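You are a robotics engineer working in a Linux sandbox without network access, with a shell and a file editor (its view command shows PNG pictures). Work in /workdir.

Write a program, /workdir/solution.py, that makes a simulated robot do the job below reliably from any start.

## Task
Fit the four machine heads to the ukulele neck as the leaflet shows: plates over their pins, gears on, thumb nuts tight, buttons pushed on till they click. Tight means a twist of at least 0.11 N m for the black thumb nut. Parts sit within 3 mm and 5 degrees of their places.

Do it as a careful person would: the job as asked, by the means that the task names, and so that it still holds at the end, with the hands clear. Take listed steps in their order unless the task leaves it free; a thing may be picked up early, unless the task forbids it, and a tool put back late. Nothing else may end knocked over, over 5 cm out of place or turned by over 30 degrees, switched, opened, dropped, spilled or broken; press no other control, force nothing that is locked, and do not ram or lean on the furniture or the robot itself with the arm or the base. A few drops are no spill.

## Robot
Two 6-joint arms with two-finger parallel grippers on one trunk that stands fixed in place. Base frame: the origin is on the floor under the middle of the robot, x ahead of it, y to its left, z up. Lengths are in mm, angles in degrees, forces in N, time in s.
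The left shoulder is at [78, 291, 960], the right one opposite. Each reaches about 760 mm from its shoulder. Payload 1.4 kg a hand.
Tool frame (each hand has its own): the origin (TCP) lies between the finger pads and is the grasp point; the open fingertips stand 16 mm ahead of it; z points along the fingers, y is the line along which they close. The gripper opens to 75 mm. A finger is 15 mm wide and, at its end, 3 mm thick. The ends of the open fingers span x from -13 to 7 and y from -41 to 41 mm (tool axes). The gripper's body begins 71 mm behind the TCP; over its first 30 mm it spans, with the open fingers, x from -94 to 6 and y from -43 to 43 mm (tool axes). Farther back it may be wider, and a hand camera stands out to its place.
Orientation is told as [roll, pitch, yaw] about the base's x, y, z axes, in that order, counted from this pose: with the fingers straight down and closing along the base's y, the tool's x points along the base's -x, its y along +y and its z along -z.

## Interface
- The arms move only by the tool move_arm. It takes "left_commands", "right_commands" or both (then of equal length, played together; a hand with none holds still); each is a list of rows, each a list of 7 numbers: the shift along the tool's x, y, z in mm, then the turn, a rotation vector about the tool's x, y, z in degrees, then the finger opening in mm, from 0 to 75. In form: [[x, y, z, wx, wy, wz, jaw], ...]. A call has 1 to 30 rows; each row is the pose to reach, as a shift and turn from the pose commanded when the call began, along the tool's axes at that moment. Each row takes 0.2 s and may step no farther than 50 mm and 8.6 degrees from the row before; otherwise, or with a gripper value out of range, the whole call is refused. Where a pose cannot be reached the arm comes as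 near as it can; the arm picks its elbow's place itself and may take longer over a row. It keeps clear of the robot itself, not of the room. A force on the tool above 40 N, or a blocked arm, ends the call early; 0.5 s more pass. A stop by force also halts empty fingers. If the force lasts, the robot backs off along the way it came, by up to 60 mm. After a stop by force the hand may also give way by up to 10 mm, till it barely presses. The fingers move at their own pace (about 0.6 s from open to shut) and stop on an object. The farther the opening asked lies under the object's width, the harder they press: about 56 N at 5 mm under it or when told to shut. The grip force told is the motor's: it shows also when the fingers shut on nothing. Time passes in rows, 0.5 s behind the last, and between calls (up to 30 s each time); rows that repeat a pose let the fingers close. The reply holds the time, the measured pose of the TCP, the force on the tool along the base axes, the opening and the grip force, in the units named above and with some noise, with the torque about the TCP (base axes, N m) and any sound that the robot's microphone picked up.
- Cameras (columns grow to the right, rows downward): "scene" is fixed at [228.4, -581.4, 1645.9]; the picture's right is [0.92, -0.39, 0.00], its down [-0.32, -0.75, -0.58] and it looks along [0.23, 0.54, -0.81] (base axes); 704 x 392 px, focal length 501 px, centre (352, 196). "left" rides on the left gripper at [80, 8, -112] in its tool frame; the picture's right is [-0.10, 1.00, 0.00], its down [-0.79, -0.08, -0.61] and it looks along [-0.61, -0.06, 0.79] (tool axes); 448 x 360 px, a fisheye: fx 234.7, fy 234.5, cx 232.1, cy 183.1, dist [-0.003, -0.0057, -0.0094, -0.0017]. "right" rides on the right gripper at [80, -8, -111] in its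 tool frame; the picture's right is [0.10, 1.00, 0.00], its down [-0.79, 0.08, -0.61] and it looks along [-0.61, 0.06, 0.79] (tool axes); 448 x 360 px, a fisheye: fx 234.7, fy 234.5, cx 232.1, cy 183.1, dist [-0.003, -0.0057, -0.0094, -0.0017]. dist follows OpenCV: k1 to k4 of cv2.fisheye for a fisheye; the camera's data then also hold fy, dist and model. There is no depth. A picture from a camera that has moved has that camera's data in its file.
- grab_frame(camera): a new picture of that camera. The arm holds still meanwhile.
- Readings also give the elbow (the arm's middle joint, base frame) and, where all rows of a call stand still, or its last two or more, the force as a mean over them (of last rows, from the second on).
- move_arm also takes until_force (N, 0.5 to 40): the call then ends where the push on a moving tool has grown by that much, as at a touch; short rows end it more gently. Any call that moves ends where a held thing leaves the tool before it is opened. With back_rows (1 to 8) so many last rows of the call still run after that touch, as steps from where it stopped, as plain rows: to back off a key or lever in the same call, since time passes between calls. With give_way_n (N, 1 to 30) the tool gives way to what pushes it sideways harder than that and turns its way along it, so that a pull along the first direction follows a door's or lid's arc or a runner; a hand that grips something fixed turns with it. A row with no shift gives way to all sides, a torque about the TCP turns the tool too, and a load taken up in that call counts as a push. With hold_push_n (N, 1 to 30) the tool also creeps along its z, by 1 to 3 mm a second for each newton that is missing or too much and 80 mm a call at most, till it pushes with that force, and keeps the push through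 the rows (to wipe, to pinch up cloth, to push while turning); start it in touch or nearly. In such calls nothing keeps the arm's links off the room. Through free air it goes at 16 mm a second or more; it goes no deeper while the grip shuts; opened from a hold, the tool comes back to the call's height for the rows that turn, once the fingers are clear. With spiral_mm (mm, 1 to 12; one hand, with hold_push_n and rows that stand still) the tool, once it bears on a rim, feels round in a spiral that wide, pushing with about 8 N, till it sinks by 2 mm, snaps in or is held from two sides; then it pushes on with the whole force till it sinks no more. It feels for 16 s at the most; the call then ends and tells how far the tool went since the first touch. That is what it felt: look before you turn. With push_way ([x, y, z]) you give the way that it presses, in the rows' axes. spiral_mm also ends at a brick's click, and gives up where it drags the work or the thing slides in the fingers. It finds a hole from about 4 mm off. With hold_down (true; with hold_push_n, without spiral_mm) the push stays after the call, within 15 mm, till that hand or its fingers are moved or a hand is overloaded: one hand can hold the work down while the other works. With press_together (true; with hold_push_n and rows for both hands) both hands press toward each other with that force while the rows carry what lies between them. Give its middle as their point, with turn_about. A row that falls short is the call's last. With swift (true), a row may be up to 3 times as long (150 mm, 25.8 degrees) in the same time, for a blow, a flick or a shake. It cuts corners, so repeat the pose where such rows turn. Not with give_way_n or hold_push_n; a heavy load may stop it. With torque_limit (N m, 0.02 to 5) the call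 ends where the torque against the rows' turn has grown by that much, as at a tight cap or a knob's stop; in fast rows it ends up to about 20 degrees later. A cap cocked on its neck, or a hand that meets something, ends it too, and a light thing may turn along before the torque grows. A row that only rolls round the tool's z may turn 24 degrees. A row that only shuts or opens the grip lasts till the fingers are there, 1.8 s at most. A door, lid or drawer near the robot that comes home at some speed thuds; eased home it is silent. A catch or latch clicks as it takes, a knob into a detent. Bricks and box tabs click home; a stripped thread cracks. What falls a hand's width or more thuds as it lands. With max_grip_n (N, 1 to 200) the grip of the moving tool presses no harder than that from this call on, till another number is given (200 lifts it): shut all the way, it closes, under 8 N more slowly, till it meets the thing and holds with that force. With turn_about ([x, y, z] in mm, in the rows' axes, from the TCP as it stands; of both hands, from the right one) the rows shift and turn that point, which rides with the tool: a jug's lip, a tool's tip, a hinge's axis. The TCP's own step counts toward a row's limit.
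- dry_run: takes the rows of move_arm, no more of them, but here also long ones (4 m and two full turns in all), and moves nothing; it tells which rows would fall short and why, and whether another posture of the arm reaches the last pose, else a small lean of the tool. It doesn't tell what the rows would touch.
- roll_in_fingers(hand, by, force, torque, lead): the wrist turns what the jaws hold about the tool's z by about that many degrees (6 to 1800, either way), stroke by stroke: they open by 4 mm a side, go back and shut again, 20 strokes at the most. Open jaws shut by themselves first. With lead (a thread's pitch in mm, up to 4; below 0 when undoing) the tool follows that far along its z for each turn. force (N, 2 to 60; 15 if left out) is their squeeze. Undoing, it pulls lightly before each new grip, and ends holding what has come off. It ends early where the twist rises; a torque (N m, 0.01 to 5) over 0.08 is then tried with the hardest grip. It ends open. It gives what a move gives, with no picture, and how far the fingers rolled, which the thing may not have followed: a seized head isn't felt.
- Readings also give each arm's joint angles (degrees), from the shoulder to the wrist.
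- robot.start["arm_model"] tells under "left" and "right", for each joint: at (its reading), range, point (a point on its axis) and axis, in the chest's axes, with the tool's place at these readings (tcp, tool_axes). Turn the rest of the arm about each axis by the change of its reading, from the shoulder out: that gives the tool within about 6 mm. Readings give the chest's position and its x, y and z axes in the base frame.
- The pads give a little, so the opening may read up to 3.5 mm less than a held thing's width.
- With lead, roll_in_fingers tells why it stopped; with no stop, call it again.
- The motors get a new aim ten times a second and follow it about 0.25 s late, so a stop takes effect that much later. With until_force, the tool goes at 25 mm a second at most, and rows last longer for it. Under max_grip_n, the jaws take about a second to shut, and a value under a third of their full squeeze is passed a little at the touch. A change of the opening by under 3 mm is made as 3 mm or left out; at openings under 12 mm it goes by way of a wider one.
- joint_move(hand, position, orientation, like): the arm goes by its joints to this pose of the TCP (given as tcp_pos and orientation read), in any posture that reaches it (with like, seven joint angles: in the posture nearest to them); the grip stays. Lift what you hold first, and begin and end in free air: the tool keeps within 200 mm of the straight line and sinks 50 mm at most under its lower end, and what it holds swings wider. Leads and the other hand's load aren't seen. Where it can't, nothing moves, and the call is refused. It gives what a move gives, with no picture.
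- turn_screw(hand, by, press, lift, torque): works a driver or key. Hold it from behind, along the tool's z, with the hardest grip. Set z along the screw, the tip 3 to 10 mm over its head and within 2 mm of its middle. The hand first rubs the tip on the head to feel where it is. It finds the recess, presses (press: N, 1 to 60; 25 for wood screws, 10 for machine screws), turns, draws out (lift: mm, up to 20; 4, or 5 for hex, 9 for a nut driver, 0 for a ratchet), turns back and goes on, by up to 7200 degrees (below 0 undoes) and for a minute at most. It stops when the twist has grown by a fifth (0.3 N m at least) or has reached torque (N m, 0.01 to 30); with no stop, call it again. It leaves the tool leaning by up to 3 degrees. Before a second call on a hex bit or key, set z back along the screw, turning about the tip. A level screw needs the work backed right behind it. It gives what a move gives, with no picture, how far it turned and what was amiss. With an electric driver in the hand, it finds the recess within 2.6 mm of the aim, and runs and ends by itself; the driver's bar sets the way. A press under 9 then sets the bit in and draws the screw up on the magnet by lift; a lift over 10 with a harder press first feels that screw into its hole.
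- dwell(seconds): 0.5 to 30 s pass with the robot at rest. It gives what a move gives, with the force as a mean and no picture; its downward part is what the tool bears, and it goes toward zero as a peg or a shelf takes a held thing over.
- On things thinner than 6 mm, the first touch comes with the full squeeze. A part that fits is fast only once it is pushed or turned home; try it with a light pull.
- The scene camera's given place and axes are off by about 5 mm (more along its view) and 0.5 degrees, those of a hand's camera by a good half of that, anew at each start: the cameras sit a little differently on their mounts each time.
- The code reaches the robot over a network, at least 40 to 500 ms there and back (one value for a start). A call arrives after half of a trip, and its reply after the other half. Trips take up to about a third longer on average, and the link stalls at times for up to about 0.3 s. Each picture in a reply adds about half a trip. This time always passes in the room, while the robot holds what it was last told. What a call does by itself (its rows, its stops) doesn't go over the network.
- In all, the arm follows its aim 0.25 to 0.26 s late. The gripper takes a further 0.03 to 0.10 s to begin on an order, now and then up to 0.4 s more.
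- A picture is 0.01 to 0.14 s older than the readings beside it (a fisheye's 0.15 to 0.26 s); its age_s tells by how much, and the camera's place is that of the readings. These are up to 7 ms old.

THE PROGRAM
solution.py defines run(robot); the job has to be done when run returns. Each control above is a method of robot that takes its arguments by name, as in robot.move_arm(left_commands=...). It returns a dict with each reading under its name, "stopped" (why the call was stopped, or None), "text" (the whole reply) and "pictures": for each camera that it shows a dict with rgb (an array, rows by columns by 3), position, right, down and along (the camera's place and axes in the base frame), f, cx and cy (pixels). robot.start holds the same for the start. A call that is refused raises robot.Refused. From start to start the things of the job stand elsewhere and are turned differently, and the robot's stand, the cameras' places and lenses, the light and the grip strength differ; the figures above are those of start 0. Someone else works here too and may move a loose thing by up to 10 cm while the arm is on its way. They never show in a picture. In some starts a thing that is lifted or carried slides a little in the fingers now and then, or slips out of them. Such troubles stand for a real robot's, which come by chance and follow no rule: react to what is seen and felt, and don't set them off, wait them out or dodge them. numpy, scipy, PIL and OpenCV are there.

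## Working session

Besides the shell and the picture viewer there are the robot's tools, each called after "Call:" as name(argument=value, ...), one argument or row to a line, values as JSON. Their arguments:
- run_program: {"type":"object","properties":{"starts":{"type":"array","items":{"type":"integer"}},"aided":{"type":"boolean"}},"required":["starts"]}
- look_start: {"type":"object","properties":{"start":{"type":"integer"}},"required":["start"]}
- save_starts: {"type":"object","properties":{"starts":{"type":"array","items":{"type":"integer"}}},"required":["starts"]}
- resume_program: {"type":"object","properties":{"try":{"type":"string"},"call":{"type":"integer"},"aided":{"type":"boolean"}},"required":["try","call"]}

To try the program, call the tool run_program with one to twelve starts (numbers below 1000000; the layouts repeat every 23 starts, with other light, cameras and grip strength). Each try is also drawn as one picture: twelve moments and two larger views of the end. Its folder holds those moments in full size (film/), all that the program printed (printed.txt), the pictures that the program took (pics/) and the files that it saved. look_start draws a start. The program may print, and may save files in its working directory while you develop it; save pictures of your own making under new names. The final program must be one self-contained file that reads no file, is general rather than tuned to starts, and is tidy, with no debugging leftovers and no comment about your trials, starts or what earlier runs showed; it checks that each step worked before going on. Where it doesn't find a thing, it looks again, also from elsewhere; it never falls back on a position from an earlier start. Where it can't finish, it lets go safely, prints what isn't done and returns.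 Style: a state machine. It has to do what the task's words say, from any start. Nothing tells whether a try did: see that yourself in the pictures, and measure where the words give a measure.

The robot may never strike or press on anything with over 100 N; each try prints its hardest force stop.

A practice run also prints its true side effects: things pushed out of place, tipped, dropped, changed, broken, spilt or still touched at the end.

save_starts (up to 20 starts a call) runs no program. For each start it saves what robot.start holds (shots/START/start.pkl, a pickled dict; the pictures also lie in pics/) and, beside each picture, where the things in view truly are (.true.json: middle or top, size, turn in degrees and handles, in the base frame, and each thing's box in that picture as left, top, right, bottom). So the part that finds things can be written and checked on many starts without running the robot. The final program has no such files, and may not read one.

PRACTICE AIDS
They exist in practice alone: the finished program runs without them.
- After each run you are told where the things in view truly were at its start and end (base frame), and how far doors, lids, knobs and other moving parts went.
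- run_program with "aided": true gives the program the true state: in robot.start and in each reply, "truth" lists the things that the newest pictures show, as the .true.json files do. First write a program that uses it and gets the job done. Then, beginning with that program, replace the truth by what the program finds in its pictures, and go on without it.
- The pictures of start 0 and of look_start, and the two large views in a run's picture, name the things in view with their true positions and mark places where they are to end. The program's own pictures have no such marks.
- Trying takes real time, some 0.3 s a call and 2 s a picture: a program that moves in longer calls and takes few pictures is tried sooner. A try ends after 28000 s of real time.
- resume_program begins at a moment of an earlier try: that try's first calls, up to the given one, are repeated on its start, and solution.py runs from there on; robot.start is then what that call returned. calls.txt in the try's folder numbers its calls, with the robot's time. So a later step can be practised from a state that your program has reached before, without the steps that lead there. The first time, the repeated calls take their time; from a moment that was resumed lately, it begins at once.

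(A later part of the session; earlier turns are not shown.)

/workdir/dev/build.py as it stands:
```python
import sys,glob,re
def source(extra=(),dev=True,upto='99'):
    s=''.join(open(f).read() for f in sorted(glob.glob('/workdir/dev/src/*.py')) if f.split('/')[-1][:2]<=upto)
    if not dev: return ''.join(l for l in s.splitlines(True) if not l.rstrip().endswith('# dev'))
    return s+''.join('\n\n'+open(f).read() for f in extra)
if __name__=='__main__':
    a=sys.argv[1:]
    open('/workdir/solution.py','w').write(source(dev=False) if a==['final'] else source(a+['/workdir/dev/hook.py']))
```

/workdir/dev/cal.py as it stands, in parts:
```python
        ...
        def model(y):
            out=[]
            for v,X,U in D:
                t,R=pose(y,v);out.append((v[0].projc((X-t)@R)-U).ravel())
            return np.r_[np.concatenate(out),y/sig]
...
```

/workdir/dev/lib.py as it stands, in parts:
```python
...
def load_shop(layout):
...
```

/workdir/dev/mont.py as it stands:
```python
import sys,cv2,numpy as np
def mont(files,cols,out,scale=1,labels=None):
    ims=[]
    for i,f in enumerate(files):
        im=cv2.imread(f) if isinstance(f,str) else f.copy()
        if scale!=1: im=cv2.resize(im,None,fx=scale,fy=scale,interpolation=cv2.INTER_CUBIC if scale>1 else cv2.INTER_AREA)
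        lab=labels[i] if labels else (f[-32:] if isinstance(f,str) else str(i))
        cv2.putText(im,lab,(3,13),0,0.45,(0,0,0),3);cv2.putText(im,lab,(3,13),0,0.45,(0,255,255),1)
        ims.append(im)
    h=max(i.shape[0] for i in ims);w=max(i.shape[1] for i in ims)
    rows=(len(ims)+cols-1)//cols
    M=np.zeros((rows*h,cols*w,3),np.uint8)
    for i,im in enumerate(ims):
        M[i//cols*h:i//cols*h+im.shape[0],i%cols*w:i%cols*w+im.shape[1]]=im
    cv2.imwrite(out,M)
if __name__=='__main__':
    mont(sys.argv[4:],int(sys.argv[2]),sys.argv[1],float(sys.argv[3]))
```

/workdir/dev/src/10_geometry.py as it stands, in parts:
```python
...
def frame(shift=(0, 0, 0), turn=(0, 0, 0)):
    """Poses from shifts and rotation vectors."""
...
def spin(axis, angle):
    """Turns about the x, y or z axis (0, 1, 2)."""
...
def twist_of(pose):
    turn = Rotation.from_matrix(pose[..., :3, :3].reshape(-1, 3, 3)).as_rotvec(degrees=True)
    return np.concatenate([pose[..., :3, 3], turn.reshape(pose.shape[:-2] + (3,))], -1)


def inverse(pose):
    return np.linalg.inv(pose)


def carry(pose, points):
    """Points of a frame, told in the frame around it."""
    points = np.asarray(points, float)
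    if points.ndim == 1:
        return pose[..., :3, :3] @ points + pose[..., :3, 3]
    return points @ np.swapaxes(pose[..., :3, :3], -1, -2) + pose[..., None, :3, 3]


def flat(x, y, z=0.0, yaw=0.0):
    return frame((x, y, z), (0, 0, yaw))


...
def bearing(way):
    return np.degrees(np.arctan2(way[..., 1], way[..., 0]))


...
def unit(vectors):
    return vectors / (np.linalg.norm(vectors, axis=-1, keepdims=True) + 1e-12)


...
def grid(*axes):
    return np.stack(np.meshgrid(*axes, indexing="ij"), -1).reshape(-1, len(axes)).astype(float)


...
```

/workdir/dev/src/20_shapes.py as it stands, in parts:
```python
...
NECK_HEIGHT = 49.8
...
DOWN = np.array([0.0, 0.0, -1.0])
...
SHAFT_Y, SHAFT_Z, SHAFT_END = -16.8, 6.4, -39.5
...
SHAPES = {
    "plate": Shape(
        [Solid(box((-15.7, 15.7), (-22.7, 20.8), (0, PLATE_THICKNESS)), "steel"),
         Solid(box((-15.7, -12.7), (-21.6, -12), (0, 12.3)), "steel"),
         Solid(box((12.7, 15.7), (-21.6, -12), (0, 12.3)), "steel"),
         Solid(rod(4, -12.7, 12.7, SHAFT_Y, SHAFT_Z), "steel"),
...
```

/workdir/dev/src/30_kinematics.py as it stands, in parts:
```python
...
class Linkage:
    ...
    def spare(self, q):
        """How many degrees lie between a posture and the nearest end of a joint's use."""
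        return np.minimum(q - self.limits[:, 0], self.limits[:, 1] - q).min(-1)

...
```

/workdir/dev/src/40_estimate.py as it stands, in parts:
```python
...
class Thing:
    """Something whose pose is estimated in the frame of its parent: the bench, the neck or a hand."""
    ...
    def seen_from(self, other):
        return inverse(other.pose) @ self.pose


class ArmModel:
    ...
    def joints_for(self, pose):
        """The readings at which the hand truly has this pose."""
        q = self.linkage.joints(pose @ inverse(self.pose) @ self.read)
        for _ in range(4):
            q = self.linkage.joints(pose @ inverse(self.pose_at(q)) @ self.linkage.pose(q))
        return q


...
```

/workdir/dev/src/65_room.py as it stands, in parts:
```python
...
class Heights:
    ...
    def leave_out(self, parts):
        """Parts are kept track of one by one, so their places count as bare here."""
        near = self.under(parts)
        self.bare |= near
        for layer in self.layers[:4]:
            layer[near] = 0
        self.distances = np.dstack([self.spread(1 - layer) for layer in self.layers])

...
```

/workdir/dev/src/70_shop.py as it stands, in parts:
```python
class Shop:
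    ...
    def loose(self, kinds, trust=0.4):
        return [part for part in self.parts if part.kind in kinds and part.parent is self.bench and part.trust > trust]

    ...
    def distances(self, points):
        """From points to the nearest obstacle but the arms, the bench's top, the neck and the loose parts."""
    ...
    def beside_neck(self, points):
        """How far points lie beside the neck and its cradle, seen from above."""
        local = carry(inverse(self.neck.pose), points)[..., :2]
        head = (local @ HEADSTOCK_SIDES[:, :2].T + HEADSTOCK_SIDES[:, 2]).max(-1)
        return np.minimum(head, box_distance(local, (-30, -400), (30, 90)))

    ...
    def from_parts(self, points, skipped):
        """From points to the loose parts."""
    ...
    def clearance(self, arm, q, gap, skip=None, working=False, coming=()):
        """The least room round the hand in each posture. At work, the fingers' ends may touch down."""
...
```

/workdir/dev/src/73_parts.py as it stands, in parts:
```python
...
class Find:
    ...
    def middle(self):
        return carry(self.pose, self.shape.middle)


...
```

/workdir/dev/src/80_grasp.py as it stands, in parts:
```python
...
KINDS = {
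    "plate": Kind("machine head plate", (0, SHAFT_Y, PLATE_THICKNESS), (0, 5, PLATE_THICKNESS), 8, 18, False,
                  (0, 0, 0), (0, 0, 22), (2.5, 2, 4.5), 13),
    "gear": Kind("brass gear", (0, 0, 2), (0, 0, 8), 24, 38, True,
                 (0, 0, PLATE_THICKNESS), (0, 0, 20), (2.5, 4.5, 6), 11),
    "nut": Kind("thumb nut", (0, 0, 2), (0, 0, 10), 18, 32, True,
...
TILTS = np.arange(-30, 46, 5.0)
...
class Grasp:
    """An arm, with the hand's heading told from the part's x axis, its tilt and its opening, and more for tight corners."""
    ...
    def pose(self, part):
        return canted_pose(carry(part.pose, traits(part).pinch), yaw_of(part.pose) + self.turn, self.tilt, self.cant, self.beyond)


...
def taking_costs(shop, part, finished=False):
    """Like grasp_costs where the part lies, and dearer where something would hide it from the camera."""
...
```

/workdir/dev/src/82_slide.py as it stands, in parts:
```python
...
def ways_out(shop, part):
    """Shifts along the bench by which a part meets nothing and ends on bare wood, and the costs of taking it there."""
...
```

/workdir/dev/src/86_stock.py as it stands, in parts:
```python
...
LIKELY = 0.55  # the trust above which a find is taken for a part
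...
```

```bash
cd /workdir && cat dev/src/73_parts.py dev/src/80_grasp.py
```

```text
# ------------------------------------------------------------------------------- finding parts

@dataclass
class Find:
    """A loose part that the pictures show."""
    kind: str
    shape: Shape
    pose: np.ndarray
    support: float = 0.0
    snugness: float = 0.0

    @property
    def middle(self):
        return carry(self.pose, self.shape.middle)


# For each kind: the radius that it fills on the bench and the ring round it that it leaves free.
BLOBS = {"plate": (14, 30, 36), "gear": (9, 16, 21), "nut": (7, 14, 19), "button": (10, 18, 23)}


def blobs(shop, views, kind, centre, reach, level):
    """Places at a level where the views have a patch of this kind's colour and size, best first."""
    steps = span(reach + 40, 2.0)
    cells = grid(centre[0] + steps, centre[1] + steps, [level + (2 if kind == "plate" else 5)])
    total, count = np.zeros((2, len(cells)), np.float32)
    for view in views:
        near = np.flatnonzero(np.linalg.norm(cells - view.camera[:3, 3], axis=1) < 600)
        colour, shown = view.colours(cells[near])
        weight = shown * unscreened(shop, view.camera[:3, 3], cells[near]) * (300 / np.linalg.norm(cells[near] - view.camera[:3, 3], axis=1)) ** 4
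        if kind == "plate":
            total[near] += weight * (1 - likeness("bench", colour)) * (1 - likeness("wood", colour)) * ramp(colour[:, 1], 0.08, -0.02)
        else:
            total[near] += weight * likeness(SHAPES[kind].solids[0].material, colour)
        count[near] += weight
    share, seen = ((value / (count + 0.01)).reshape(len(steps), -1) for value in (total, count))
    inner, low, high = BLOBS[kind]
    radii = np.linalg.norm(grid(span(high, 2.0), span(high, 2.0)), axis=1).reshape(len(span(high, 2.0)), -1)
    disc, ring = ((mask / mask.sum()).astype(np.float32) for mask in (radii <= inner, (radii >= low) & (radii <= high)))
    merit = cv2.filter2D(share, -1, disc) / np.maximum(cv2.filter2D(seen, -1, disc), 0.8) - cv2.filter2D(share, -1, ring)
    peaks = np.flatnonzero((merit > 0.3) & (merit == cv2.dilate(merit, np.ones((inner + 1, inner + 1), np.uint8))))
    peaks = peaks[np.abs(cells[peaks, :2] - centre[:2]).max(1) <= reach]
    return cells[peaks[np.argsort(-merit.ravel()[peaks])]]


def likely_places(shop, views, kind, centre, reach):
    """Where a part of a kind may lie: on the bench round a place, or fallen on the headstock."""
    low = blobs(shop, views, kind, centre, reach, shop.bench.pose[2, 3])
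    behind_leaflet = box_distance(carry(inverse(shop.leaflet.pose), low)[:, :2], (0, -210), (999, 210)) < 0
    over_top = shop.heights.at(shop.heights.spread(~shop.heights.top), low) < 25
    taken, high = [part.middle for part in shop.parts if part.kind == kind and part.parent is shop.neck], []
    for level in (2, 12):
        for place in blobs(shop, views, kind, shop.neck.pose[:3, 3], 100, shop.neck.pose[2, 3] + level):
            if shop.on_headstock(place) and all(np.linalg.norm((place - other)[:2]) > 11 for other in taken + high):
                high.append(place)
    return [*low[(shop.beside_neck(low) > -4) & over_top & ~behind_leaflet][:14], *high[:5]]


def fit_lying(trackers, poses, turns):
    """The pose on the bench, near one of those given, that suits the pictures best, and its sightings."""
    shifts = np.pad(grid(span(5, 1.7), span(5, 1.7)), ((0, 0), (0, 4)))
    cov, fits = np.diag(np.square([2.5, 2.5, 0.5, 0.1, 0.1, 8 * turns])), []
    for pose in best_trials(trackers[:2], poses, shifts)[:5]:
        sightings = [(tracker.fit(into @ pose, into @ pose, cov, (3, 2, 1.5)), into) for tracker, into in trackers]
        sightings = [(sighting, twist_of(inverse(into @ pose) @ sighting.pose)) for sighting, into in sightings if sighting.count >= 12]
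        if sightings:
            twist = np.average([twist for _, twist in sightings], axis=0, weights=[sighting.count ** 2 for sighting, _ in sightings])
            fits.append((pose @ twisted(twist * (1, 1, 0, 0, 0, 1)), [sighting for sighting, _ in sightings]))
    return fits


def fit_perched(trackers, poses, turns):
    """Like fit_lying on the headstock, where a part may lean and lie high. Only all pictures together tell its depth."""
    shifts = np.pad(grid(span(9, 3), span(9, 3), (0, 4, 8, 12, 16)), ((0, 0), (0, 3)))
    random, fits = np.random.default_rng(0), []
    for pose in best_trials(trackers, poses, shifts)[:2]:
        spread = np.diag(np.square([2.5, 2.5, 3, 12, 12, 10 * turns]))
        for _ in range(4):
            twists = random.multivariate_normal(np.zeros(6), spread, 300, check_valid="ignore")
            best = twists[np.argsort(-sum(tracker.scores(into @ pose, twists) for tracker, into in trackers))[:20]]
            pose, spread = pose @ twisted(best.mean(0)), np.cov(best.T) + 0.1 * spread
        cov = np.diag(np.square([0.8, 0.8, 0.8, 3, 3, 3 * turns]))
        for _ in range(2):
            sightings = [tracker.fit(into @ pose, into @ pose, cov, (3, 2, 1.5)) for tracker, into in trackers]
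            pull = sum(sighting.information @ twist_of(inverse(into @ pose) @ sighting.pose) - sighting.pull
                       for sighting, (_, into) in zip(sightings, trackers))
            pose = pose @ twisted(np.linalg.solve(np.eye(6) + cov @ sum(sighting.information for sighting in sightings), cov @ pull))
        fits.append((pose, sightings))
    return fits


def best_trials(trackers, poses, shifts):
    """Each pose moved by the shift that suits the pictures best, the best pose first."""
    merits = np.array([sum(tracker.scores(into @ pose, shifts, 2.0) for tracker, into in trackers) for pose in poses])
    return (poses @ twisted(shifts[merits.argmax(1)]))[np.argsort(-merits.max(1))]


def identify(shop, views, kind, place, shape):
    """Fit a shape with its origin near a place, in the nearest views that show it."""
    known, perched = shop.part_at(place, kind), shop.on_headstock(place)
    views = sorted((view for view in views if view.colours(place[None])[1][0] and (view.anchored or not perched)), key=lambda view: (
        not unscreened(shop, view.camera[:3, 3], place[None] + (0, 0, 2))[0], np.linalg.norm(view.camera[:3, 3] - place)))
    trackers = [(shop.tracker(view, shape, known), inverse(view.camera)) for view in views[:4]]
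    yaws = np.arange(0, 180, 15) if shape is TIPPED_SHAPES.get(kind) else np.arange(0, 360, 360 if KINDS[kind].is_round else 10)
    poses = flat(*place[:2], (shop.neck if perched else shop.bench).pose[2, 3]) @ spin(2, yaws)
    finds = [Find(kind, shape, flat(*place))]
    for pose, sightings in (fit_perched if perched else fit_lying)(trackers, poses, len(yaws) > 1) if trackers else []:
        if perched and shop.overlap(shape, pose) > 3:
            continue
        marks = [(sighting.support, sighting.snugness) for sighting in sightings]
        finds.append(Find(kind, shape, pose, *np.average(marks, axis=0, weights=[sighting.count ** 2 + 1 for sighting in sightings])))
    return max(finds, key=lambda find: find.snugness)


def appraise(shop, views, kind, place, was_tipped=False):
    """Like identify. What has newly come to a place may lie on its side; what a taller cap fits better is no nut."""
    find = identify(shop, views, kind, place, SHAPES[kind])
    is_new = shop.on_headstock(place) or shop.heights.at(shop.heights.bare, place)
    if was_tipped or kind in TIPPED_SHAPES and find.support < 0.9 and is_new:
        tipped = identify(shop, views, kind, place, TIPPED_SHAPES[kind])
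        if tipped.snugness > find.snugness + (-0.08 if was_tipped else 0.08) and tipped.support > 0.6:
            find = tipped
    if kind == "nut" and not shop.on_headstock(place) and identify(shop, views, kind, place, TALL_CAP).snugness > find.snugness:
        find.support *= 0.33
    return find


def detect(shop, views, kinds, centre, reach):
    """The parts that the views show round a place, the surest first, no two in one spot."""
    finds = [appraise(shop, views, kind, place) for kind in kinds for place in likely_places(shop, views, kind, centre, reach)]
    kept = []
    for find in sorted(finds, key=lambda find: -find.support):
        if find.support > (0.6 if shop.on_headstock(find.middle) else 0.3) and all(np.linalg.norm(find.middle - other.middle) > 22 for other in kept):
            kept.append(find)
    return kept


# ------------------------------------------------------------------------------------- grasps

@dataclass(frozen=True)
class Kind:
    """How a kind of part is held, and where it ends in the frame of its seat."""
    name: str
    pinch: tuple  # where the pads take it, and the height of their lowest corner
    top: tuple  # where a fingertip can slide it
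    width: float
    opening: float
    is_round: bool
    home: tuple
    entry: tuple  # from its home to where the fitting begins
    leeway: tuple = ()  # how far aside, high and turned it may seem when it sits well
    threaded: float = 0  # a height over its home at which its hole is surely round the post
    rest: float = 0  # how high over its home it comes to rest

    @property
    def turns(self):
        """The headings, told from its x axis, from which the fingers can take it."""
        return np.arange(0, 360, 15.0 if self.is_round else 180.0)


KINDS = {
    "plate": Kind("machine head plate", (0, SHAFT_Y, PLATE_THICKNESS), (0, 5, PLATE_THICKNESS), 8, 18, False,
                  (0, 0, 0), (0, 0, 22), (2.5, 2, 4.5), 13),
    "gear": Kind("brass gear", (0, 0, 2), (0, 0, 8), 24, 38, True,
                 (0, 0, PLATE_THICKNESS), (0, 0, 20), (2.5, 4.5, 6), 11),
    "nut": Kind("thumb nut", (0, 0, 2), (0, 0, 10), 18, 32, True,
                (0, 0, PLATE_THICKNESS + 8), (0, 0, 11), (2.5, 2, 6), 6, 6.2),
    "button": Kind("tuning button", (-1, 0, 0), (0, 0, 9), 27.5, 41, False,
                   (-43.5, SHAFT_Y, SHAFT_Z - 4.5), (-15, 0, 0)),
}
TIPPED_KINDS = {"gear": replace(KINDS["gear"], pinch=(0, 0, 9), top=(0, 0, 24.4), is_round=False),
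                "nut": replace(KINDS["nut"], pinch=(0, 0, 6), top=(0, 0, 18.2), is_round=False)}
TILTS = np.arange(-30, 46, 5.0)
HEADINGS = np.arange(0, 360, 15.0)
HOVER = 35


def traits(part):
    return (TIPPED_KINDS if part.is_tipped else KINDS)[part.kind]


def top_of(part):
    return carry(part.pose, traits(part).top)


def grip_pose(place, heading, tilt):
    """The hand with its pads over a place and their lowest corner at its height."""
    pinch = np.stack(np.broadcast_arrays(np.interp(tilt, (0, 45), (-0.8, 2)), 0, 12), -1)
    pose = hand_pose(place, heading, tilt, pinch)
    pose[..., 2, 3] += np.asarray(place)[..., 2] - carry(pose, TOES)[..., 2].min(-1)
    return pose


def canted_pose(place, heading, tilt, cant, beyond):
    """Like grip_pose, with one finger lower than the other and the pads some way beyond the place."""
    shift = np.stack(np.broadcast_arrays(beyond, 0, 0.15 * np.abs(cant)), -1)
    return frame(place) @ spin(2, heading) @ frame(shift) @ spin(0, cant) @ grip_pose((0, 0, 0), 0, tilt)


@dataclass
class Grasp:
    """An arm, with the hand's heading told from the part's x axis, its tilt and its opening, and more for tight corners."""
    arm: Arm
    turn: float
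    tilt: float
    opening: float
    cant: float = 0
    beyond: float = 0

    def pose(self, part):
        return canted_pose(carry(part.pose, traits(part).pinch), yaw_of(part.pose) + self.turn, self.tilt, self.cant, self.beyond)


def awkwardness(shop, arm, ways, opening, skip=None, coming=(), least=1):
    """What speaks against each way, a list of the hand's poses; infinite where it leaves less than the least room."""
    q = arm.model.joints_for(np.array(ways))
    spare = arm.linkage.spare(q).min(0)
    cost = np.full(spare.shape, np.inf)
    fit = spare > 4.5
    if fit.any():
        room = shop.clearance(arm, q[:, fit], opening, skip, True, coming).min(0)
        tightness = 20 / np.clip(room, 1, 15) + 3 * np.maximum(1 - room, 0)
        cost[fit] = np.where(room > least, tightness + 20 / np.minimum(spare[fit] - 3, 25), np.inf)
    return cost


def grasp_costs(shop, part, poses, entry=(0, 0, 0), finished=False):
    """The costs of holding a part at these poses, over arm, pose, turn and tilt.

    They can be told for the neck as it is, or as finished as it may be when the part's turn comes."""
    kind, coming = traits(part), ("plate", part.kind) * finished
    hands = grip_pose(carry(poses, kind.pinch)[:, None, None], (yaw_of(poses)[:, None] + kind.turns)[..., None], TILTS)
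    taste = np.abs(TILTS - 8) / 12
    if poses[:, 2, 3].min(initial=np.inf) < shop.neck.pose[2, 3] - 20:
        ways = [hands, raised(hands, HOVER), raised(hands, NECK_HEIGHT + SHAFT_Z)]
        taste = taste + np.where(shop.is_roofed(part, poses, coming), np.inf, 0)[:, None, None]
    else:
        before = frame(poses[:, :3, :3] @ np.array(entry, float))[:, None, None] @ hands
        ways = [hands, raised(before, HOVER if entry[2] == 0 else 10)] + [before] * bool(entry[0])
        taste = taste + 2.5 * sum(shop.crowding(hands, gap, part) for gap in (kind.width, kind.opening - 3))
    return np.array([awkwardness(shop, arm, ways, kind.opening, part, coming) + taste for arm in shop.arms])


def taking_costs(shop, part, finished=False):
    """Like grasp_costs where the part lies, and dearer where something would hide it from the camera."""
    kind, costs = traits(part), grasp_costs(shop, part, part.pose[None], finished=finished)
    hands = grip_pose(carry(part.pose, kind.pinch), (yaw_of(part.pose) + kind.turns)[:, None], TILTS)
    eyes, top = (raised(hands, 25) @ shop.arms[0].model.mount)[..., None, :3, 3], top_of(part)
    rays = top + (eyes - top) * np.linspace(0.15, 0.7, 8)[:, None]
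    return costs + 10 * (np.minimum(shop.distances(rays), shop.from_neck(rays)).min(-1) < 3)


def free_spots(shop, part):
    """Bare places on the bench, well apart, where a part can be set down."""
    heights = shop.heights
    room = heights.spread(heights.bare).ravel()
    for other in shop.parts:
        if other is not part and other.parent is shop.bench:
            room = np.minimum(room, np.linalg.norm(heights.cells - other.middle[:2], axis=1) - other.shape.radius)
    room = np.minimum(room, shop.beside_neck(np.c_[heights.cells, np.zeros(len(room))]) - 15)
    reach = np.array([np.linalg.norm(heights.cells - arm.linkage.foot[:2], axis=1) for arm in shop.arms])
    merit = np.minimum(room, part.shape.radius + 25) - 0.08 * np.abs(reach - 390).min(0) - 0.03 * reach.max(0)
    merit[room < part.shape.radius + 6] = -np.inf
    spots = []
    while len(spots) < 10 and np.isfinite(merit.max()):
        spots.append(heights.cells[merit.argmax()])
        merit[np.linalg.norm(heights.cells - spots[-1], axis=1) < 55] = -np.inf
    return np.array(spots).reshape(-1, 2)


def spot_poses(shop, part, spots, options):
    """The part's poses for options of (the spot's number, yaw)."""
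    centres = np.c_[spots[options[:, 0].astype(int)], np.full(len(options), shop.bench.pose[2, 3])]
    return frame(centres) @ spin(2, options[:, 1]) @ flat(*-part.shape.middle[:2])


@dataclass
class Plan:
    """How to take a part, and the level pose to bring it to: its home, a stop on the bench, or None for any bare spot."""
    grasp: Grasp
    goal: np.ndarray
    direct: bool
    cost: float
    taking: float


def plan_move(shop, part, home, whim=0, stops=True, aside=False):
    """The cheapest grasp that gets a part home, if need be by setting it down and taking it anew.

    A whim varies the choice, so that what has failed isn't tried in just the same way. A part that
    is moved aside goes only as far as a stop that the finished neck will leave free."""
    kind = traits(part)

    def by_hold(costs):
        """A round part is held alike from every heading."""
        return costs.min(2, keepdims=True) if kind.is_round else costs

    taking = taking_costs(shop, part)
    taking += whim * shop.random.uniform(0, 1, taking.shape)
    fitting = grasp_costs(shop, part, home[None], kind.entry)
    goals, ending, onward = home[None], fitting, np.array([np.inf if aside else 0])
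    if stops and np.isfinite(taking.min()) and (taking + by_hold(fitting) + onward).min() > 16:
        spots = free_spots(shop, part)
        poses = spot_poses(shop, part, spots, grid(np.arange(len(spots)), [0] if kind.is_round else HEADINGS))
        resting = grasp_costs(shop, part, poses, finished=aside)
        holds, rest = by_hold(resting), np.minimum(by_hold(fitting), 50 if aside else np.inf)
        for _ in range(2):
            after = (holds + rest).min((0, 2, 3)) + 4
            rest = np.minimum(rest, (holds + after[:, None, None]).min(1, keepdims=True, initial=np.inf))
        goals, ending, onward = np.concatenate([goals, poses]), np.concatenate([fitting, resting], 1), np.append(onward, after)
    total = taking + by_hold(ending) + onward[:, None, None]
    side, goal, turn, tilt = np.unravel_index(total.argmin(), total.shape)
    swivel = kind.turns[ending[side, goal, :, tilt].argmin()] - kind.turns[turn] if kind.is_round else 0
    grasp = Grasp(shop.arms[side], kind.turns[turn], TILTS[tilt], kind.opening)
    return Plan(grasp, goals[goal] @ spin(2, swivel), goal == 0, total.min(), taking[side, 0, turn, tilt] if np.isfinite(total.min()) else np.inf)


def bites(part, hands):
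    """For each pose of a hand, how far both pads reach to either side of a round part's middle, below its top."""
    outline = [(x, z) for z, back in ((17.6, -4), (15.5, -5), (13, -7.5), (10, -10.5), (7, -13.5)) for x in np.linspace(back, 6.7, 5)]
    reaches = []
    for y in np.array((-0.5, 0.5)) * traits(part).width:
        pad = carry(hands, np.insert(outline, 1, y, axis=1)) - top_of(part)
        along = (pad * unit(np.cross(hands[:, :3, 1], DOWN))[:, None]).sum(-1)
        reaches += [np.where(pad[..., 2] < -1, way * along, -9).max(1) for way in (-1, 1)]
    return np.min(reaches, axis=0)


def plan_nip(shop, part, whim):
    """The best way to take a round part out of a corner with the edges of the pads. The fingers may graze."""
    kind, nips = traits(part), []
    options = grid(np.arange(0, 360, 7.5), np.arange(-30, 53, 2), span(10, 5), np.arange(-4.5, 5, 1.5))
    hands = canted_pose(carry(part.pose, kind.pinch), yaw_of(part.pose) + options[:, 0], *options.T[1:])
    bite = bites(part, hands)
    taste = np.abs(options[:, 1] - 8) / 12 + (options[:, 2] / 6) ** 2 + 2 * np.maximum(4 - bite, 0) ** 2 + 4
    options, hands, taste = options[bite > 1], hands[bite > 1], taste[bite > 1] + whim * shop.random.uniform(0, 1, (bite > 1).sum())
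    for arm in shop.arms:
        costs = awkwardness(shop, arm, [hands, raised(hands, 15), raised(hands, HOVER)], kind.width + 10, part, least=-2) + taste
        turn, tilt, cant, beyond = options[costs.argmin()]
        nips.append(Plan(Grasp(arm, turn, tilt, kind.width + 10, cant, beyond), None, False, costs.min(), costs.min()))
    return min(nips, key=lambda nip: nip.cost)
```

```bash
cd /workdir && cat > dev/t16.py <<'E'
"debug sweep"
import lib
from lib import *
shop=load_shop(0)
for k,xy in (('gear',(53,-126)),('nut',(53,17))):
    p=Thing(shop.belief,k,SHAPES[k],shop.bench,shop.neck.seen_from(shop.bench)@flat(*xy,-NECK_HEIGHT),np.zeros(6));p.trust=.8;shop.parts.append(p)
shop.heights.leave_out(shop.loose(KINDS,.6))
part=p
print('neck',twist_of(shop.neck.pose).round(),'leaflet',twist_of(shop.leaflet.seen_from(shop.neck)).round())
for q in shop.parts: print(q.kind,round(q.trust,2),q.middle.round(),carry(inverse(shop.neck.pose),q.middle).round())
shifts,onward=ways_out(shop,p);print([(tuple(shifts[i,:2].round()),onward[i].round()) for i in np.argsort(onward)[:10]])
shaft_end=np.array([SHAFT_END, SHAFT_Y, SHAFT_Z])
for plate in shop.loose(['plate'],LIKELY):
    costs=taking_costs(shop,plate)[:,0]
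    print(plate.middle.round(),[(s,t,TILTS[k],costs[s,t,k].round()) for s,t,k in np.argwhere(costs<15) if TILTS[k] in (5,15,25)])
plate=shop.loose(['plate'],LIKELY)[0]
options = grid((-1,), np.arange(0, 26, 5), np.arange(0, 25, 4), (7, 10))
number=np.argsort(onward)[0]
shift, way = shifts[number], unit(shifts[number])
facing = flat(*part.middle[:2], shop.bench.pose[2, 3] + 3.3) @ spin(2, bearing(way) + options[:, 0] * (90 + options[:, 1]))
plates = facing @ frame(np.outer(-options[:, 3], (1, 0, 0))) @ spin(1, -options[:, 2]) @ frame(-shaft_end)
out, start, end = 8 * facing[:, :3, 0], -(part.shape.radius + 7) * way, shift - part.shape.radius * way
along = [start + share * (end - start) + 0 * out for share in np.linspace(0, 1, 6)]
ways = frame(np.array([start + out - 60 * DOWN, start + out, *along, end - 6 * way + 0 * out, end - 6 * way - 60 * DOWN + 0 * out])) @ plates
dots = carry(ways, plate.shape.dots)
d1=shop.distances(dots).min(2);d2=shop.from_parts(dots,[part,plate]).min(2);d3=shop.beside_neck(dots[[0,-1]]).min(2)
np.set_printoptions(linewidth=200,suppress=True,precision=0)
for tilt in (5,15,25):
  g=Grasp(shop.arms[0],0,tilt,18);hold=inverse(g.pose(plate))@plate.pose
  hands=ways@inverse(hold);q=g.arm.model.joints_for(hands);spare=g.arm.linkage.spare(q);room=shop.clearance(g.arm,q,8,part,True)
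  for i in range(len(options)):
    if options[i,3]==7 and options[i,1] in (0,15) and options[i,2] in (0,12,20):
        print(tilt,options[i],'dist',d1[:,i].min().round(),'parts',d2[:,i].min().round(),'neck',d3[:,i],'spare',spare[:,i].min().round(),'room',room[:,i], 'dotz',(dots[2,i,:,2].min()-shop.bench.pose[2,3]).round())
E
python3 dev/t16.py
```

```text
neck [540.  17. 785.  -0.   0.   1.] leaflet [ 99. -59. -50.   0.  -0.   1.]
button 1.0 [465.  74. 740.] [-73.  58. -45.]
button 1.0 [470. 194. 740.] [-67. 178. -45.]
button 1.0 [365. 121. 740.] [-173.  106.  -45.]
button 1.0 [371.  42. 740.] [-168.   28.  -45.]
gear 0.99 [422. 146. 739.] [-116.  130.  -46.]
nut 0.99 [600. 203. 740.] [ 64. 184. -45.]
nut 0.98 [564. 142. 740.] [ 27. 125. -45.]
gear 0.97 [312.  37. 739.] [-227.   23.  -46.]
nut 0.9 [507. 121. 740.] [-31. 105. -45.]
plate 0.87 [454.  -1. 741.] [-86. -17. -44.]
plate 0.85 [ 458. -233.  741.] [ -86. -249.  -44.]
gear 0.83 [667. 248. 739.] [132. 228. -46.]
plate 0.81 [412. -91. 741.] [-129. -106.  -44.]
plate 0.73 [ 390. -167.  741.] [-153. -182.  -44.]
button 0.51 [ 834. -255.  740.] [ 290. -278.  -45.]
button 0.47 [494. 345. 740.] [-40. 328. -45.]
button 0.43 [438. 283. 740.] [-97. 267. -45.]
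button 0.38 [434. 350. 740.] [-99. 335. -45.]
button 0.34 [489. 290. 740.] [-46. 274. -45.]
gear 0.8 [ 595. -108.  739.] [  53. -126.  -46.]
nut 0.8 [592.  35. 740.] [ 53.  17. -45.]
[((np.float64(0.0), np.float64(130.0)), np.float64(10.0)), ((np.float64(0.0), np.float64(100.0)), np.float64(14.0)), ((np.float64(21.0), np.float64(21.0)), np.float64(inf)), ((np.float64(13.0), np.float64(48.0)), np.float64(inf)), ((np.float64(0.0), np.float64(70.0)), np.float64(inf)), ((np.float64(18.0), np.float64(68.0)), np.float64(inf)), ((np.float64(18.0), np.float64(-68.0)), np.float64(inf)), ((np.float64(26.0), np.float64(-97.0)), np.float64(inf)), ((np.float64(21.0), np.float64(-21.0)), np.float64(inf))]
[454.  -1. 741.] []
[ 458. -233.  741.] [(np.int64(1), np.int64(0), np.float64(15.0), np.float64(4.0)), (np.int64(1), np.int64(0), np.float64(25.0), np.float64(4.0))]
[412. -91. 741.] [(np.int64(0), np.int64(0), np.float64(25.0), np.float64(4.0)), (np.int64(1), np.int64(0), np.float64(5.0), np.float64(2.0)), (np.int64(1), np.int64(0), np.float64(15.0), np.float64(3.0)), (np.int64(1), np.int64(0), np.float64(25.0), np.float64(4.0))]
[ 390. -167.  741.] [(np.int64(1), np.int64(0), np.float64(5.0), np.float64(2.0)), (np.int64(1), np.int64(0), np.float64(15.0), np.float64(3.0)), (np.int64(1), np.int64(0), np.float64(25.0), np.float64(4.0))]
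5 [-1.  0.  0.  7.] dist -13.0 parts 3.0 neck [ 9. 42.] spare -112.0 room [-35.  11.  42.  72.  83.  95.  96.  96.  96.  96.] dotz -3.0
5 [-1.  0. 12.  7.] dist -7.0 parts 1.0 neck [ 9. 42.] spare -68.0 room [96. 96. 96. 96. 85. 69. 52. 38. 43. 96.] dotz 2.0
5 [-1.  0. 20.  7.] dist -2.0 parts 1.0 neck [ 9. 42.] spare -42.0 room [96. 77. 58. 21. 15. 13. 13. 12. 13. 43.] dotz 3.0
5 [-1. 15.  0.  7.] dist -19.0 parts 12.0 neck [ 8. 44.] spare -117.0 room [-46. -11.  23.  59.  69.  83.  96.  96.  96.  93.] dotz -3.0
5 [-1. 15. 12.  7.] dist -13.0 parts 12.0 neck [ 8. 44.] spare -69.0 room [96. 96. 96. 96. 84. 66. 50. 38. 43. 96.] dotz 2.0
5 [-1. 15. 20.  7.] dist -8.0 parts 12.0 neck [ 8. 44.] spare -40.0 room [96. 71. 49. 14. 10.  9. 13. 12. 13. 43.] dotz 3.0
15 [-1.  0.  0.  7.] dist -13.0 parts 3.0 neck [ 9. 42.] spare -76.0 room [93. 96. 96. 96. 96. 90. 73. 59. 64. 96.] dotz -3.0
15 [-1.  0. 12.  7.] dist -7.0 parts 1.0 neck [ 9. 42.] spare -37.0 room [96. 56. 36. 14.  8. 10.  9.  9.  9. 39.] dotz 2.0
15 [-1.  0. 20.  7.] dist -2.0 parts 1.0 neck [ 9. 42.] spare -14.0 room [52.  0.  2.  2.  3.  7. 13. 13. 13. 43.] dotz 3.0
15 [-1. 15.  0.  7.] dist -19.0 parts 12.0 neck [ 8. 44.] spare -77.0 room [79. 96. 96. 96. 96. 89. 73. 60. 64. 96.] dotz -3.0
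15 [-1. 15. 12.  7.] dist -13.0 parts 12.0 neck [ 8. 44.] spare -35.0 room [96. 48. 26. 10.  7.  8. 10.  9.  9. 39.] dotz 2.0
15 [-1. 15. 20.  7.] dist -8.0 parts 12.0 neck [ 8. 44.] spare -9.0 room [42. -7.  0.  1.  1.  3. 12. 13. 13. 43.] dotz 3.0
25 [-1.  0.  0.  7.] dist -13.0 parts 3.0 neck [ 9. 42.] spare -43.0 room [96. 75. 56. 19. 14.  5.  4.  3.  3. 33.] dotz -3.0
25 [-1.  0. 12.  7.] dist -7.0 parts 1.0 neck [ 9. 42.] spare -9.0 room [41. -5. -2. -2. -1.  1. 10.  9.  9. 39.] dotz 2.0
25 [-1.  0. 20.  7.] dist -2.0 parts 1.0 neck [ 9. 42.] spare 29.0 room [25. -6. -7. -7. -7. -1.  7. 13. 14. 44.] dotz 3.0
25 [-1. 15.  0.  7.] dist -19.0 parts 12.0 neck [ 8. 44.] spare -42.0 room [96. 70. 48. 13.  9.  5.  4.  3.  3. 33.] dotz -3.0
25 [-1. 15. 12.  7.] dist -13.0 parts 12.0 neck [ 8. 44.] spare 7.0 room [35. -9. -5. -4. -4.  2.  9.  9.  9. 39.] dotz 2.0
25 [-1. 15. 20.  7.] dist -8.0 parts 12.0 neck [ 8. 44.] spare 35.0 room [ 23. -11.  -7.  -7.  -7.  -3.   8.  14.  14.  44.] dotz 3.0
```

```bash
cd /workdir && cat dev/src/75_survey.py dev/src/86_stock.py dev/src/60_arm.py
```

```text
# -------------------------------------------------------------------------------------- survey

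def find_neck(shop):
    """Look about from high up and match the neck's shape to the mahogany that shows."""
    views = []
    for inward, turn in ((-5, 0), (30, 10), (10, -35), (25, 45)):
        for arm in shop.arms:
            way = -np.sign(arm.linkage.foot[1])
            shop.travel(arm, lookout(arm, way * inward, 250, 50, 18, way * turn), 75)
            views.append(shop.look(arm))
            shop.measure_fingers(views[-1])
        if len(views) >= 4:
            merit, x, y, z, yaw = max(match_neck(views, z) for z in arm.linkage.foot[2] - np.arange(120, 241, 30))
            trace("neck", merit, x, y, z, yaw)  # dev
            if merit > 0.4:
                shop.bench = Thing(shop.belief, "bench", None, None, flat(0, 0, z - NECK_HEIGHT), [0, 0, 25, 0, 0, 0])
                shop.neck = Thing(shop.belief, "neck", NECK, shop.bench, flat(x, y, NECK_HEIGHT, yaw), [25, 25, 0.2, 0.05, 0.05, 5])
                return views
    raise Trouble("the neck is not to be seen")


def match_neck(views, z):
    cells = grid(np.arange(100, 900, 6), np.arange(-700, 700, 6), [z])
    total, count = np.zeros((2, len(cells)), np.float32)
    for view in views:
        colour, shown = view.colours(cells)
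        weight = shown / np.linalg.norm(cells - view.camera[:3, 3], axis=1) ** 4 * 400 ** 4
        total += weight * likeness("wood", colour) * ramp(colour[:, 1], 0.25, 0.15)
        count += weight
    wood = (total / (count + 0.05)).reshape(134, 234)
    best = []
    for yaw in range(-90, 91, 5):
        stencil = np.zeros((121, 121), np.uint8)
        for outline in (HEADSTOCK, grid((-22, 22), (-330, -100))[[0, 1, 3, 2]]):
            corners = carry(spin(2, yaw), np.c_[outline, 0 * outline[:, 0]])[:, 1::-1] / 6 + 60
            cv2.fillConvexPoly(stencil, cv2.convexHull(np.round(corners).astype(np.int32)), 1)
        rim = cv2.dilate(stencil, np.ones((11, 11), np.uint8)) - stencil
        merit = cv2.filter2D(wood, -1, (stencil / stencil.sum() - rim / rim.sum()).astype(np.float32), borderType=cv2.BORDER_CONSTANT)
        best.append((merit.max(), *cells[merit.argmax()], yaw))
    return max(best)


def find_leaflet(shop):
    """Find the plane behind the neck in which all views agree on the leaflet's print, then its edges."""
    def poses(options):
        return shop.neck.pose @ frame(np.c_[options[:, :2], np.full(len(options), -NECK_HEIGHT)]) @ spin(2, options[:, 2])

    def best(options, count):
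        marks = (np.array([sample(view.detail, view.picture.project(carry(into @ pose, sheet))) for view, into in views])
                 for pose in poses(options))
        return options[np.argsort([(mark ** 2).sum() - (mark.sum(0) ** 2).sum() for mark in marks])[:count]]

    views = [(view, inverse(view.camera)) for view in shop.survey]
    sheet = carry(spin(1, 30), grid([0], span(220, 6), np.arange(70, 290, 6)))
    coarse = best(grid(np.arange(25, 200, 6), [-110], span(22, 2)), 5)
    middle = poses(best(np.vstack([option + grid(span(4, 1.4), [0], span(1.2, 0.6)) for option in coarse]), 1))[0]
    twists = np.outer(span(180, 3), np.eye(6)[1])
    merit = sum(shop.tracker(view, LEAFLET, shop.leaflet).sparse_scores(into @ middle, twists) for view, into in views)
    local = inverse(shop.bench.pose) @ middle @ twisted(twists[np.argmax(merit)])
    shop.leaflet = Thing(shop.belief, "leaflet", LEAFLET, shop.bench, local, [2, 3, 0, 0, 0, 0.5])
    trace("leaflet", twist_of(shop.leaflet.seen_from(shop.neck)), merit.max())  # dev


def viewpoints(shop, arm, target, distances, lowest):
    """Postures, clear of everything, from which the camera has the target well in view."""
    options = grid(distances, span(105, 15), np.arange(-20, 41, 10))
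    gaze = unit(np.array([0, -0.28, 1.0]))
    points = carry(arm.model.mount, options[:, :1] * gaze)
    poses = hand_pose(target, bearing(target - arm.linkage.foot) + options[:, 1], options[:, 2], points)
    q = arm.model.joints_for(poses)
    tips = carry(poses, TIP)
    fit = (arm.linkage.spare(q) > 6) & (tips[:, 2] > shop.bench.pose[2, 3] + lowest)
    fit[fit] = shop.clearance(arm, q[fit], 75) > 25
    return poses[fit], options[fit]


def orbit(shop, arm, distances, lowest, count):
    """Take views of the headstock from postures that differ as much as they can, until so many have shown it."""
    taken, views = [], []
    for _ in range(count + 2):
        poses, options = viewpoints(shop, arm, shop.neck.pose[:3, 3], distances, lowest)
        if sum(view.anchored for view in views) == count or not len(poses):
            break
        marks = options / (60, 60, 18)
        if taken:
            merit = np.linalg.norm(marks[:, None] - taken, axis=2).min(1) - 0.5 * marks[:, 0] - 0.3 * np.abs(marks[:, 1])
        else:
            merit = -np.abs(marks[:, 1]) - 0.5 * marks[:, 0]
        taken.append(marks[merit.argmax()])
        shop.travel(arm, poses[merit.argmax()], 75)
        views.append(shop.look(arm))
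    return views


def cover(shop, arm, cells, wanted, count, height=190):
    """Take the views that show most of the cells; wanted tells how many more views each needs."""
    options = grid(span(75, 15), np.arange(200, 601, 50), (-15, 0, 15, 30), span(120, 30))
    poses = lookout(arm, options[:, 0], options[:, 1], shop.bench.pose[2, 3] + height - arm.linkage.foot[2], options[:, 2], options[:, 3])
    q = arm.model.joints_for(poses)
    local = carry(inverse(shop.neck.pose) @ poses, (0, 0, 0))
    fit = (arm.linkage.spare(q) > 6) & (np.abs(local[:, 1]) < 330) & (local[:, 0] < 90)
    fit[fit] = shop.clearance(arm, q[fit], 75) > 30
    poses, sample_view = poses[fit], next(view for view in shop.survey if view.model is arm.model)
    worth = []
    for camera in poses @ arm.model.mount:
        shown = sample(sample_view.open_pixels, sample_view.picture.project(carry(inverse(camera), cells))) > 0.5
        shown[shown] = unscreened(shop, camera[:3, 3], cells[shown], margin=3)
        worth.append(shown * ramp(np.linalg.norm(cells - camera[:3, 3], axis=1), 560, 380))
    worth, views = np.array(worth), []
    for _ in range(count * (len(poses) > 0)):
        gains = worth @ np.maximum(wanted, 0) ** 2
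        best = gains.argmax()
        if gains[best] < 0.02 * len(cells):
            break
        wanted -= worth[best]
        shop.travel(arm, poses[best], 75)
        views.append(shop.look(arm))
        worth[np.linalg.norm((poses @ arm.model.mount - poses[best] @ arm.model.mount)[:, :3, 3], axis=1) < 60] = 0
    return views


def bench_cells(shop):
    """Points all over the part of the bench that the arms can get at, and thicker where the headstock hides it."""
    cells, close = (carry(shop.neck.pose, grid(span(x, 22 / density), span(y, 30 / density), [4 - NECK_HEIGHT]))
                    for x, y, density in ((320, 440, 1), (60, 110, 3)))
    cells = np.vstack([cells, close[shop.beside_neck(close) < 14]])
    reach = np.min([np.linalg.norm(cells[:, :2] - arm.linkage.foot[:2], axis=1) for arm in shop.arms], axis=0)
    return cells[(reach < 760) & (shop.distances(cells) > 0) & (shop.beside_neck(cells) > 4)]


def survey(shop):
    shop.neck = shop.leaflet = None
    for arm in shop.arms:
        arm.model.forget()
    lookouts = find_neck(shop)
    shop.survey = []
    arms = shop.nearest_first(shop.neck.pose[:3, 3])
    for arm in arms:
        shop.park(shop.other(arm))
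        shop.survey += orbit(shop, arm, (260, 320, 400, 500), 190, 3)
        if not any(view.anchored and view.model is arm.model for view in shop.survey):
            raise Trouble(f"the {arm.side} camera does not make out the headstock")
    shop.survey += lookouts
    find_leaflet(shop)
    cells = bench_cells(shop)
    wanted = np.full(len(cells), 3.0)
    for arm in arms[::-1]:
        shop.park(shop.other(arm))
        shop.survey += orbit(shop, arm, (180, 220), 95, 2)
        shop.survey += cover(shop, arm, cells, wanted, 5)
    find_leaflet(shop)
    shop.heights = Heights(shop)


# ------------------------------------------------------------------------------- keeping stock

LIKELY = 0.55  # the trust above which a find is taken for a part


def adopt(shop, part, find, doubt):
    part.kind, part.shape = find.kind, find.shape
    lay(shop, part, find.pose, doubt)


def take_stock(shop, views, kinds, centre, reach):
    """Note the parts that the views show round a place. Returns the likely ones among them."""
    found = []
    for find in detect(shop, views, kinds, centre, reach):
        part = shop.part_at(find.middle, find.kind)
        if part is None:
            part = Thing(shop.belief, find.kind, find.shape, shop.bench, np.eye(4), np.zeros(6))
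            shop.parts.append(part)
        elif part.parent is not shop.bench or (part.kind != find.kind and part.trust > find.support):
            continue
        part.trust = find.support
        adopt(shop, part, find, 1)
        found.append(part)
    shop.heights.leave_out(shop.loose(KINDS, 0.6))
    return [part for part in found if part.trust > LIKELY]


def look_round(shop, kinds, centre, reach, enough):
    """Take new views round a place, with one arm and then the other, until they show enough."""
    cells = bench_cells(shop)
    cells = cells[np.linalg.norm(cells[:, :2] - centre[:2], axis=1) < reach]
    wanted, views, found = np.full(len(cells), 3.0), [], []
    for arm in shop.nearest_first(centre):
        shop.park(shop.other(arm))
        if shop.beside_neck(centre) < 40:
            views += orbit(shop, arm, (150, 190), 95, 3)
        views += cover(shop, arm, cells, wanted, 2 + reach // 150, shop.random.uniform(110, 190))
        found = take_stock(shop, views, kinds, centre, reach)
        note("FOUND", *[(part.kind, round(float(part.trust), 2), *part.middle[:2].round().tolist()) for part in found])  # dev
        if enough(found):
            break
    return found


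def look_all_over(shop, kinds, enough):
    """Look first where the headstock hides the bench, then over all of it. Returns whether that has shown enough."""
    return any(enough(look_round(shop, kinds, shop.neck.pose[:3, 3], reach, enough)) for reach in (150, 480))


def newly_found(shop, kind, place):
    """Look round a place for parts of a kind that were not known."""
    known = shop.loose([kind])

    def new(found):
        return [part for part in found if part not in known]

    return new(look_round(shop, [kind], place, 150, new))


def confirm(shop, view, part, doubt=1):
    """Make sure from close by that a part lies where it is thought to, which way up, and how it is turned."""
    if not shop.shows(view, part):
        return part.is_shy
    if not shop.on_bench(part):
        return shop.measure(view, part, 0.4) or part.is_shy
    seen = shop.measure(view, part, slack=doubt * lying_doubt(shop, part))
    find = appraise(shop, [view], part.kind, part.pose[:3, 3], part.is_tipped)
    note("confirm", part.kind, find.support, find.snugness, twist_of(inverse(part.pose) @ find.pose), find.shape is part.shape)  # dev
    turned = not traits(part).is_round and abs(wrap(yaw_of(find.pose) - yaw_of(part.pose))) > 15
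    if (turned or find.shape is not part.shape) and find.support > 0.7:
        adopt(shop, part, find, 0.5)
    return find.support > (0.35 * (part.kind != "gear") if seen else 0.6) or part.is_shy


def resting_place(shop, arm):
    """A pose on a bare spot of the bench to which the hand can bring what it holds.

    A part that was taken on its side is leaned so far that it falls flat."""
    part = arm.held
    spots = free_spots(shop, part)
    options = grid(np.arange(len(spots)), HEADINGS, (-55, -42, 42, 55) if part.is_tipped else [0])
    middle = frame(part.shape.middle)
    poses = spot_poses(shop, part, spots, options) @ middle @ spin(1, options[:, 2]) @ inverse(middle)
    poses[:, 2, 3] += shop.bench.pose[2, 3] - carry(poses, part.shape.corners)[..., 2].min(-1)
    hands = hand_for(arm, poses)
    cost = awkwardness(shop, arm, [hands, raised(hands, HOVER)], traits(part).opening, part)
    if not np.isfinite(cost.min(initial=np.inf)):
        raise Trouble("there is no place to lay the part down")
    return poses[(cost + np.linalg.norm(twist_of(inverse(arm.pose) @ hands), axis=1) / 100 - np.abs(options[:, 2]) / 5).argmin()]


# -------------------------------------------------------------------------------------- motion

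class Trouble(Exception):
    """A step did not go as meant."""


class Arm:
    """Sends one arm along joint postures and keeps track of the pose it was last told."""

    STEP_MM, STEP_DEGREES = 36, 6
    STIFFNESS = np.array([80, 80, 80, 10, 10, 10])  # N m per radian

    def __init__(self, robot, belief, side):
        self.robot, self.side = robot, side
        self.model = ArmModel(belief, robot.start, side)
        self.linkage = self.model.linkage
        self.reply = robot.start
        self.aim, self.settled = self.model.read, 0
        self.jaw = min(self.gap, 75)
        self.held = self.hold = None

    @property
    def gap(self):
        return self.reply[self.side + "_finger_gap"]

    @property
    def force(self):
        return np.array(self.reply.get(self.side + "_mean force", self.reply[self.side + "_force"]))

    @property
    def torque(self):
        return np.array(self.reply[self.side + "_wrist_torque"])

    @property
    def pose(self):
        return self.model.pose

    @property
    def aimed_joints(self):
        return self.linkage.joints(self.aim)

    def send(self, postures, jaws=None, **options):
        """Play one row per posture. Returns why the robot ended early, if it did."""
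        poses = self.linkage.pose(np.clip(postures, self.linkage.limits[:, 0] + 1, self.linkage.limits[:, 1] - 1))
        jaws = np.broadcast_to(self.jaw if jaws is None else jaws, len(poses))
        while len(poses):
            twists = twist_of(inverse(self.aim) @ poses[:30])
            steps = np.linalg.norm(np.diff(twists, axis=0, prepend=0).reshape(-1, 2, 3), axis=2)
            allowed = (steps < np.array([49, 8.5]) * (1 + 2 * options.get("swift", 0))).all(1)
            count = int(np.cumprod(allowed & (np.linalg.norm(twists[:, 3:], axis=1) < 175)).sum())
            if count == 0:
                poses, jaws = np.r_[[self.aim @ twisted(twists[0] / 2)], poses], np.r_[jaws[0], jaws]
                continue
            rows = np.c_[twists[:count], np.clip(jaws[:count], 0, 75)].tolist()
            try:
                self.reply = self.robot.move_arm(**{self.side + "_commands": rows}, **options)
            except self.robot.Refused as refusal:
                return str(refusal)
            ended = self.reply["stopped"] or next((key for key in self.reply if "out of reach" in key), None)
            self.aim, self.jaw = read_pose(self.reply, self.side) if ended else poses[count - 1], jaws[count - 1]
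            self.model.note(self.reply, self.aim)
            if ended:
                self.settled = 0
                return ended
            poses, jaws = poses[count:], jaws[count:]
        return None

    def between(self, postures, step=STEP_MM):
        """Rows from the present aim through these postures."""
        rows = [self.aimed_joints]
        for goal in postures:
            if self.linkage.spare(goal) < -1:
                raise Trouble(f"the {self.side} arm does not reach there")
            poses = self.linkage.pose(np.linspace(rows[-1], goal, 13))
            twists = twist_of(inverse(poses[:-1]) @ poses[1:]) * 12
            need = max(np.linalg.norm(twists[:, :3], axis=1).max() / step,
                       np.linalg.norm(twists[:, 3:], axis=1).max() / self.STEP_DEGREES)
            rows += list(np.linspace(rows[-1], goal, int(need) + 2)[1:])
        return rows[1:]

    def strain(self, q, point, force, torque=(0, 0, 0)):
        """How far beyond a posture to aim for a point of the tool to exert a force and a torque (N m)."""
        load = np.r_[np.degrees(force) / 1000, torque] @ self.linkage.jacobian(q, point)
        return np.degrees(load / self.STIFFNESS) * (1 + self.model.BENDING)

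    def rocked(self, rows, point=TIP, count=9):
        """The rows with a rocking about a point of the tool that dies away at the last of them.

        It moves every joint beyond its friction, which so leaves the joints where they are aimed."""
        slope = self.linkage.jacobian(rows[0], point)
        turn = np.r_[0, 0, 0, carry(spin(2, rows[-1][0]), (0.95, 0.85, 0.5))]
        swing = np.linalg.solve(slope.T @ slope + 0.01 * np.eye(6), slope.T @ turn)
        rows = list(rows) + [rows[-1]] * count
        return [row + swing * min(left / count, 1) * (-1) ** left for left, row in zip(range(len(rows))[::-1], rows)]

    def play(self, rows, jaws=None, **options):
        ended = self.send(rows, jaws, **options)
        if ended:
            raise Trouble(f"the {self.side} arm ended early: {ended}")

    def move(self, postures, jaw=None, settle=False, step=STEP_MM):
        """Go through free air."""
        rows = self.between(postures, step)
        self.play(rows + (self.rocked(rows[-1:]) if settle else []), jaw)
        if settle:
            self.settled += 1
            self.aim = self.aim @ twisted(twist_of(inverse(self.aim) @ self.model.read) / min(self.settled, 10))

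    def glide(self, goal, point=TIP, force=(0, 0, 0), torque=(0, 0, 0), step=3):
        """Go a short way to a true pose and press there with a point of the tool."""
        q = self.model.joints_for(goal)
        rows = self.between([q], step)
        if np.any(force) or np.any(torque):
            rows += list(q + np.outer((0, 0, 0.3, 0.6, 1), self.strain(q, point, force, torque)))
        self.play(self.rocked(rows, point))

    def within_reach(self, pose):
        """The pose, leaned toward or away from the shoulder as little as the joints need."""
        tip, leans = carry(pose, TIP), span(24, 2)
        pivot = flat(*tip, bearing(tip - self.linkage.foot))
        poses = pivot @ spin(1, leans) @ inverse(pivot) @ pose
        return poses[np.argmax(np.minimum(self.linkage.spare(self.model.joints_for(poses)), 2) - np.abs(leans) / 100)]

    def lift(self, height, step=6):
        self.glide(self.within_reach(raised(self.pose, height)), step=step)

    def coax(self, goal, point, press, drag, lean, captive):
        """Work a hole over the peg on whose end its rim has caught.

        One side of the rim leans ahead, dips past the end and is drawn against the peg's flank. That
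        centres the hole, which is then righted. A captive hole is first pushed to the other side."""
        marks = [(0, 0, 0, 0.5), (4, 1, -0.8, 1)] if captive else [(0, 1, 0, 0), (3, 1, 0, 1)]
        marks = np.array(marks + [(10, 1, 1, 1), (12, 1, 1, 1), (17, 0, 0.5, 1), (19, 0, 0, 1)])
        leans, drags, presses = (np.interp(np.arange(20), marks[:, 0], column) for column in marks.T[1:])
        q = self.model.joints_for(leaned(goal, point, press, drag, lean * leans))
        q += [self.strain(row, point, a * drag + b * press) for row, a, b in zip(q, drags, presses)]
        self.play(self.rocked(self.between(q[:1], 6) + list(q[1:]), point))

    def set_jaw(self, *openings):
        self.play([self.aimed_joints] * len(openings), openings)
```

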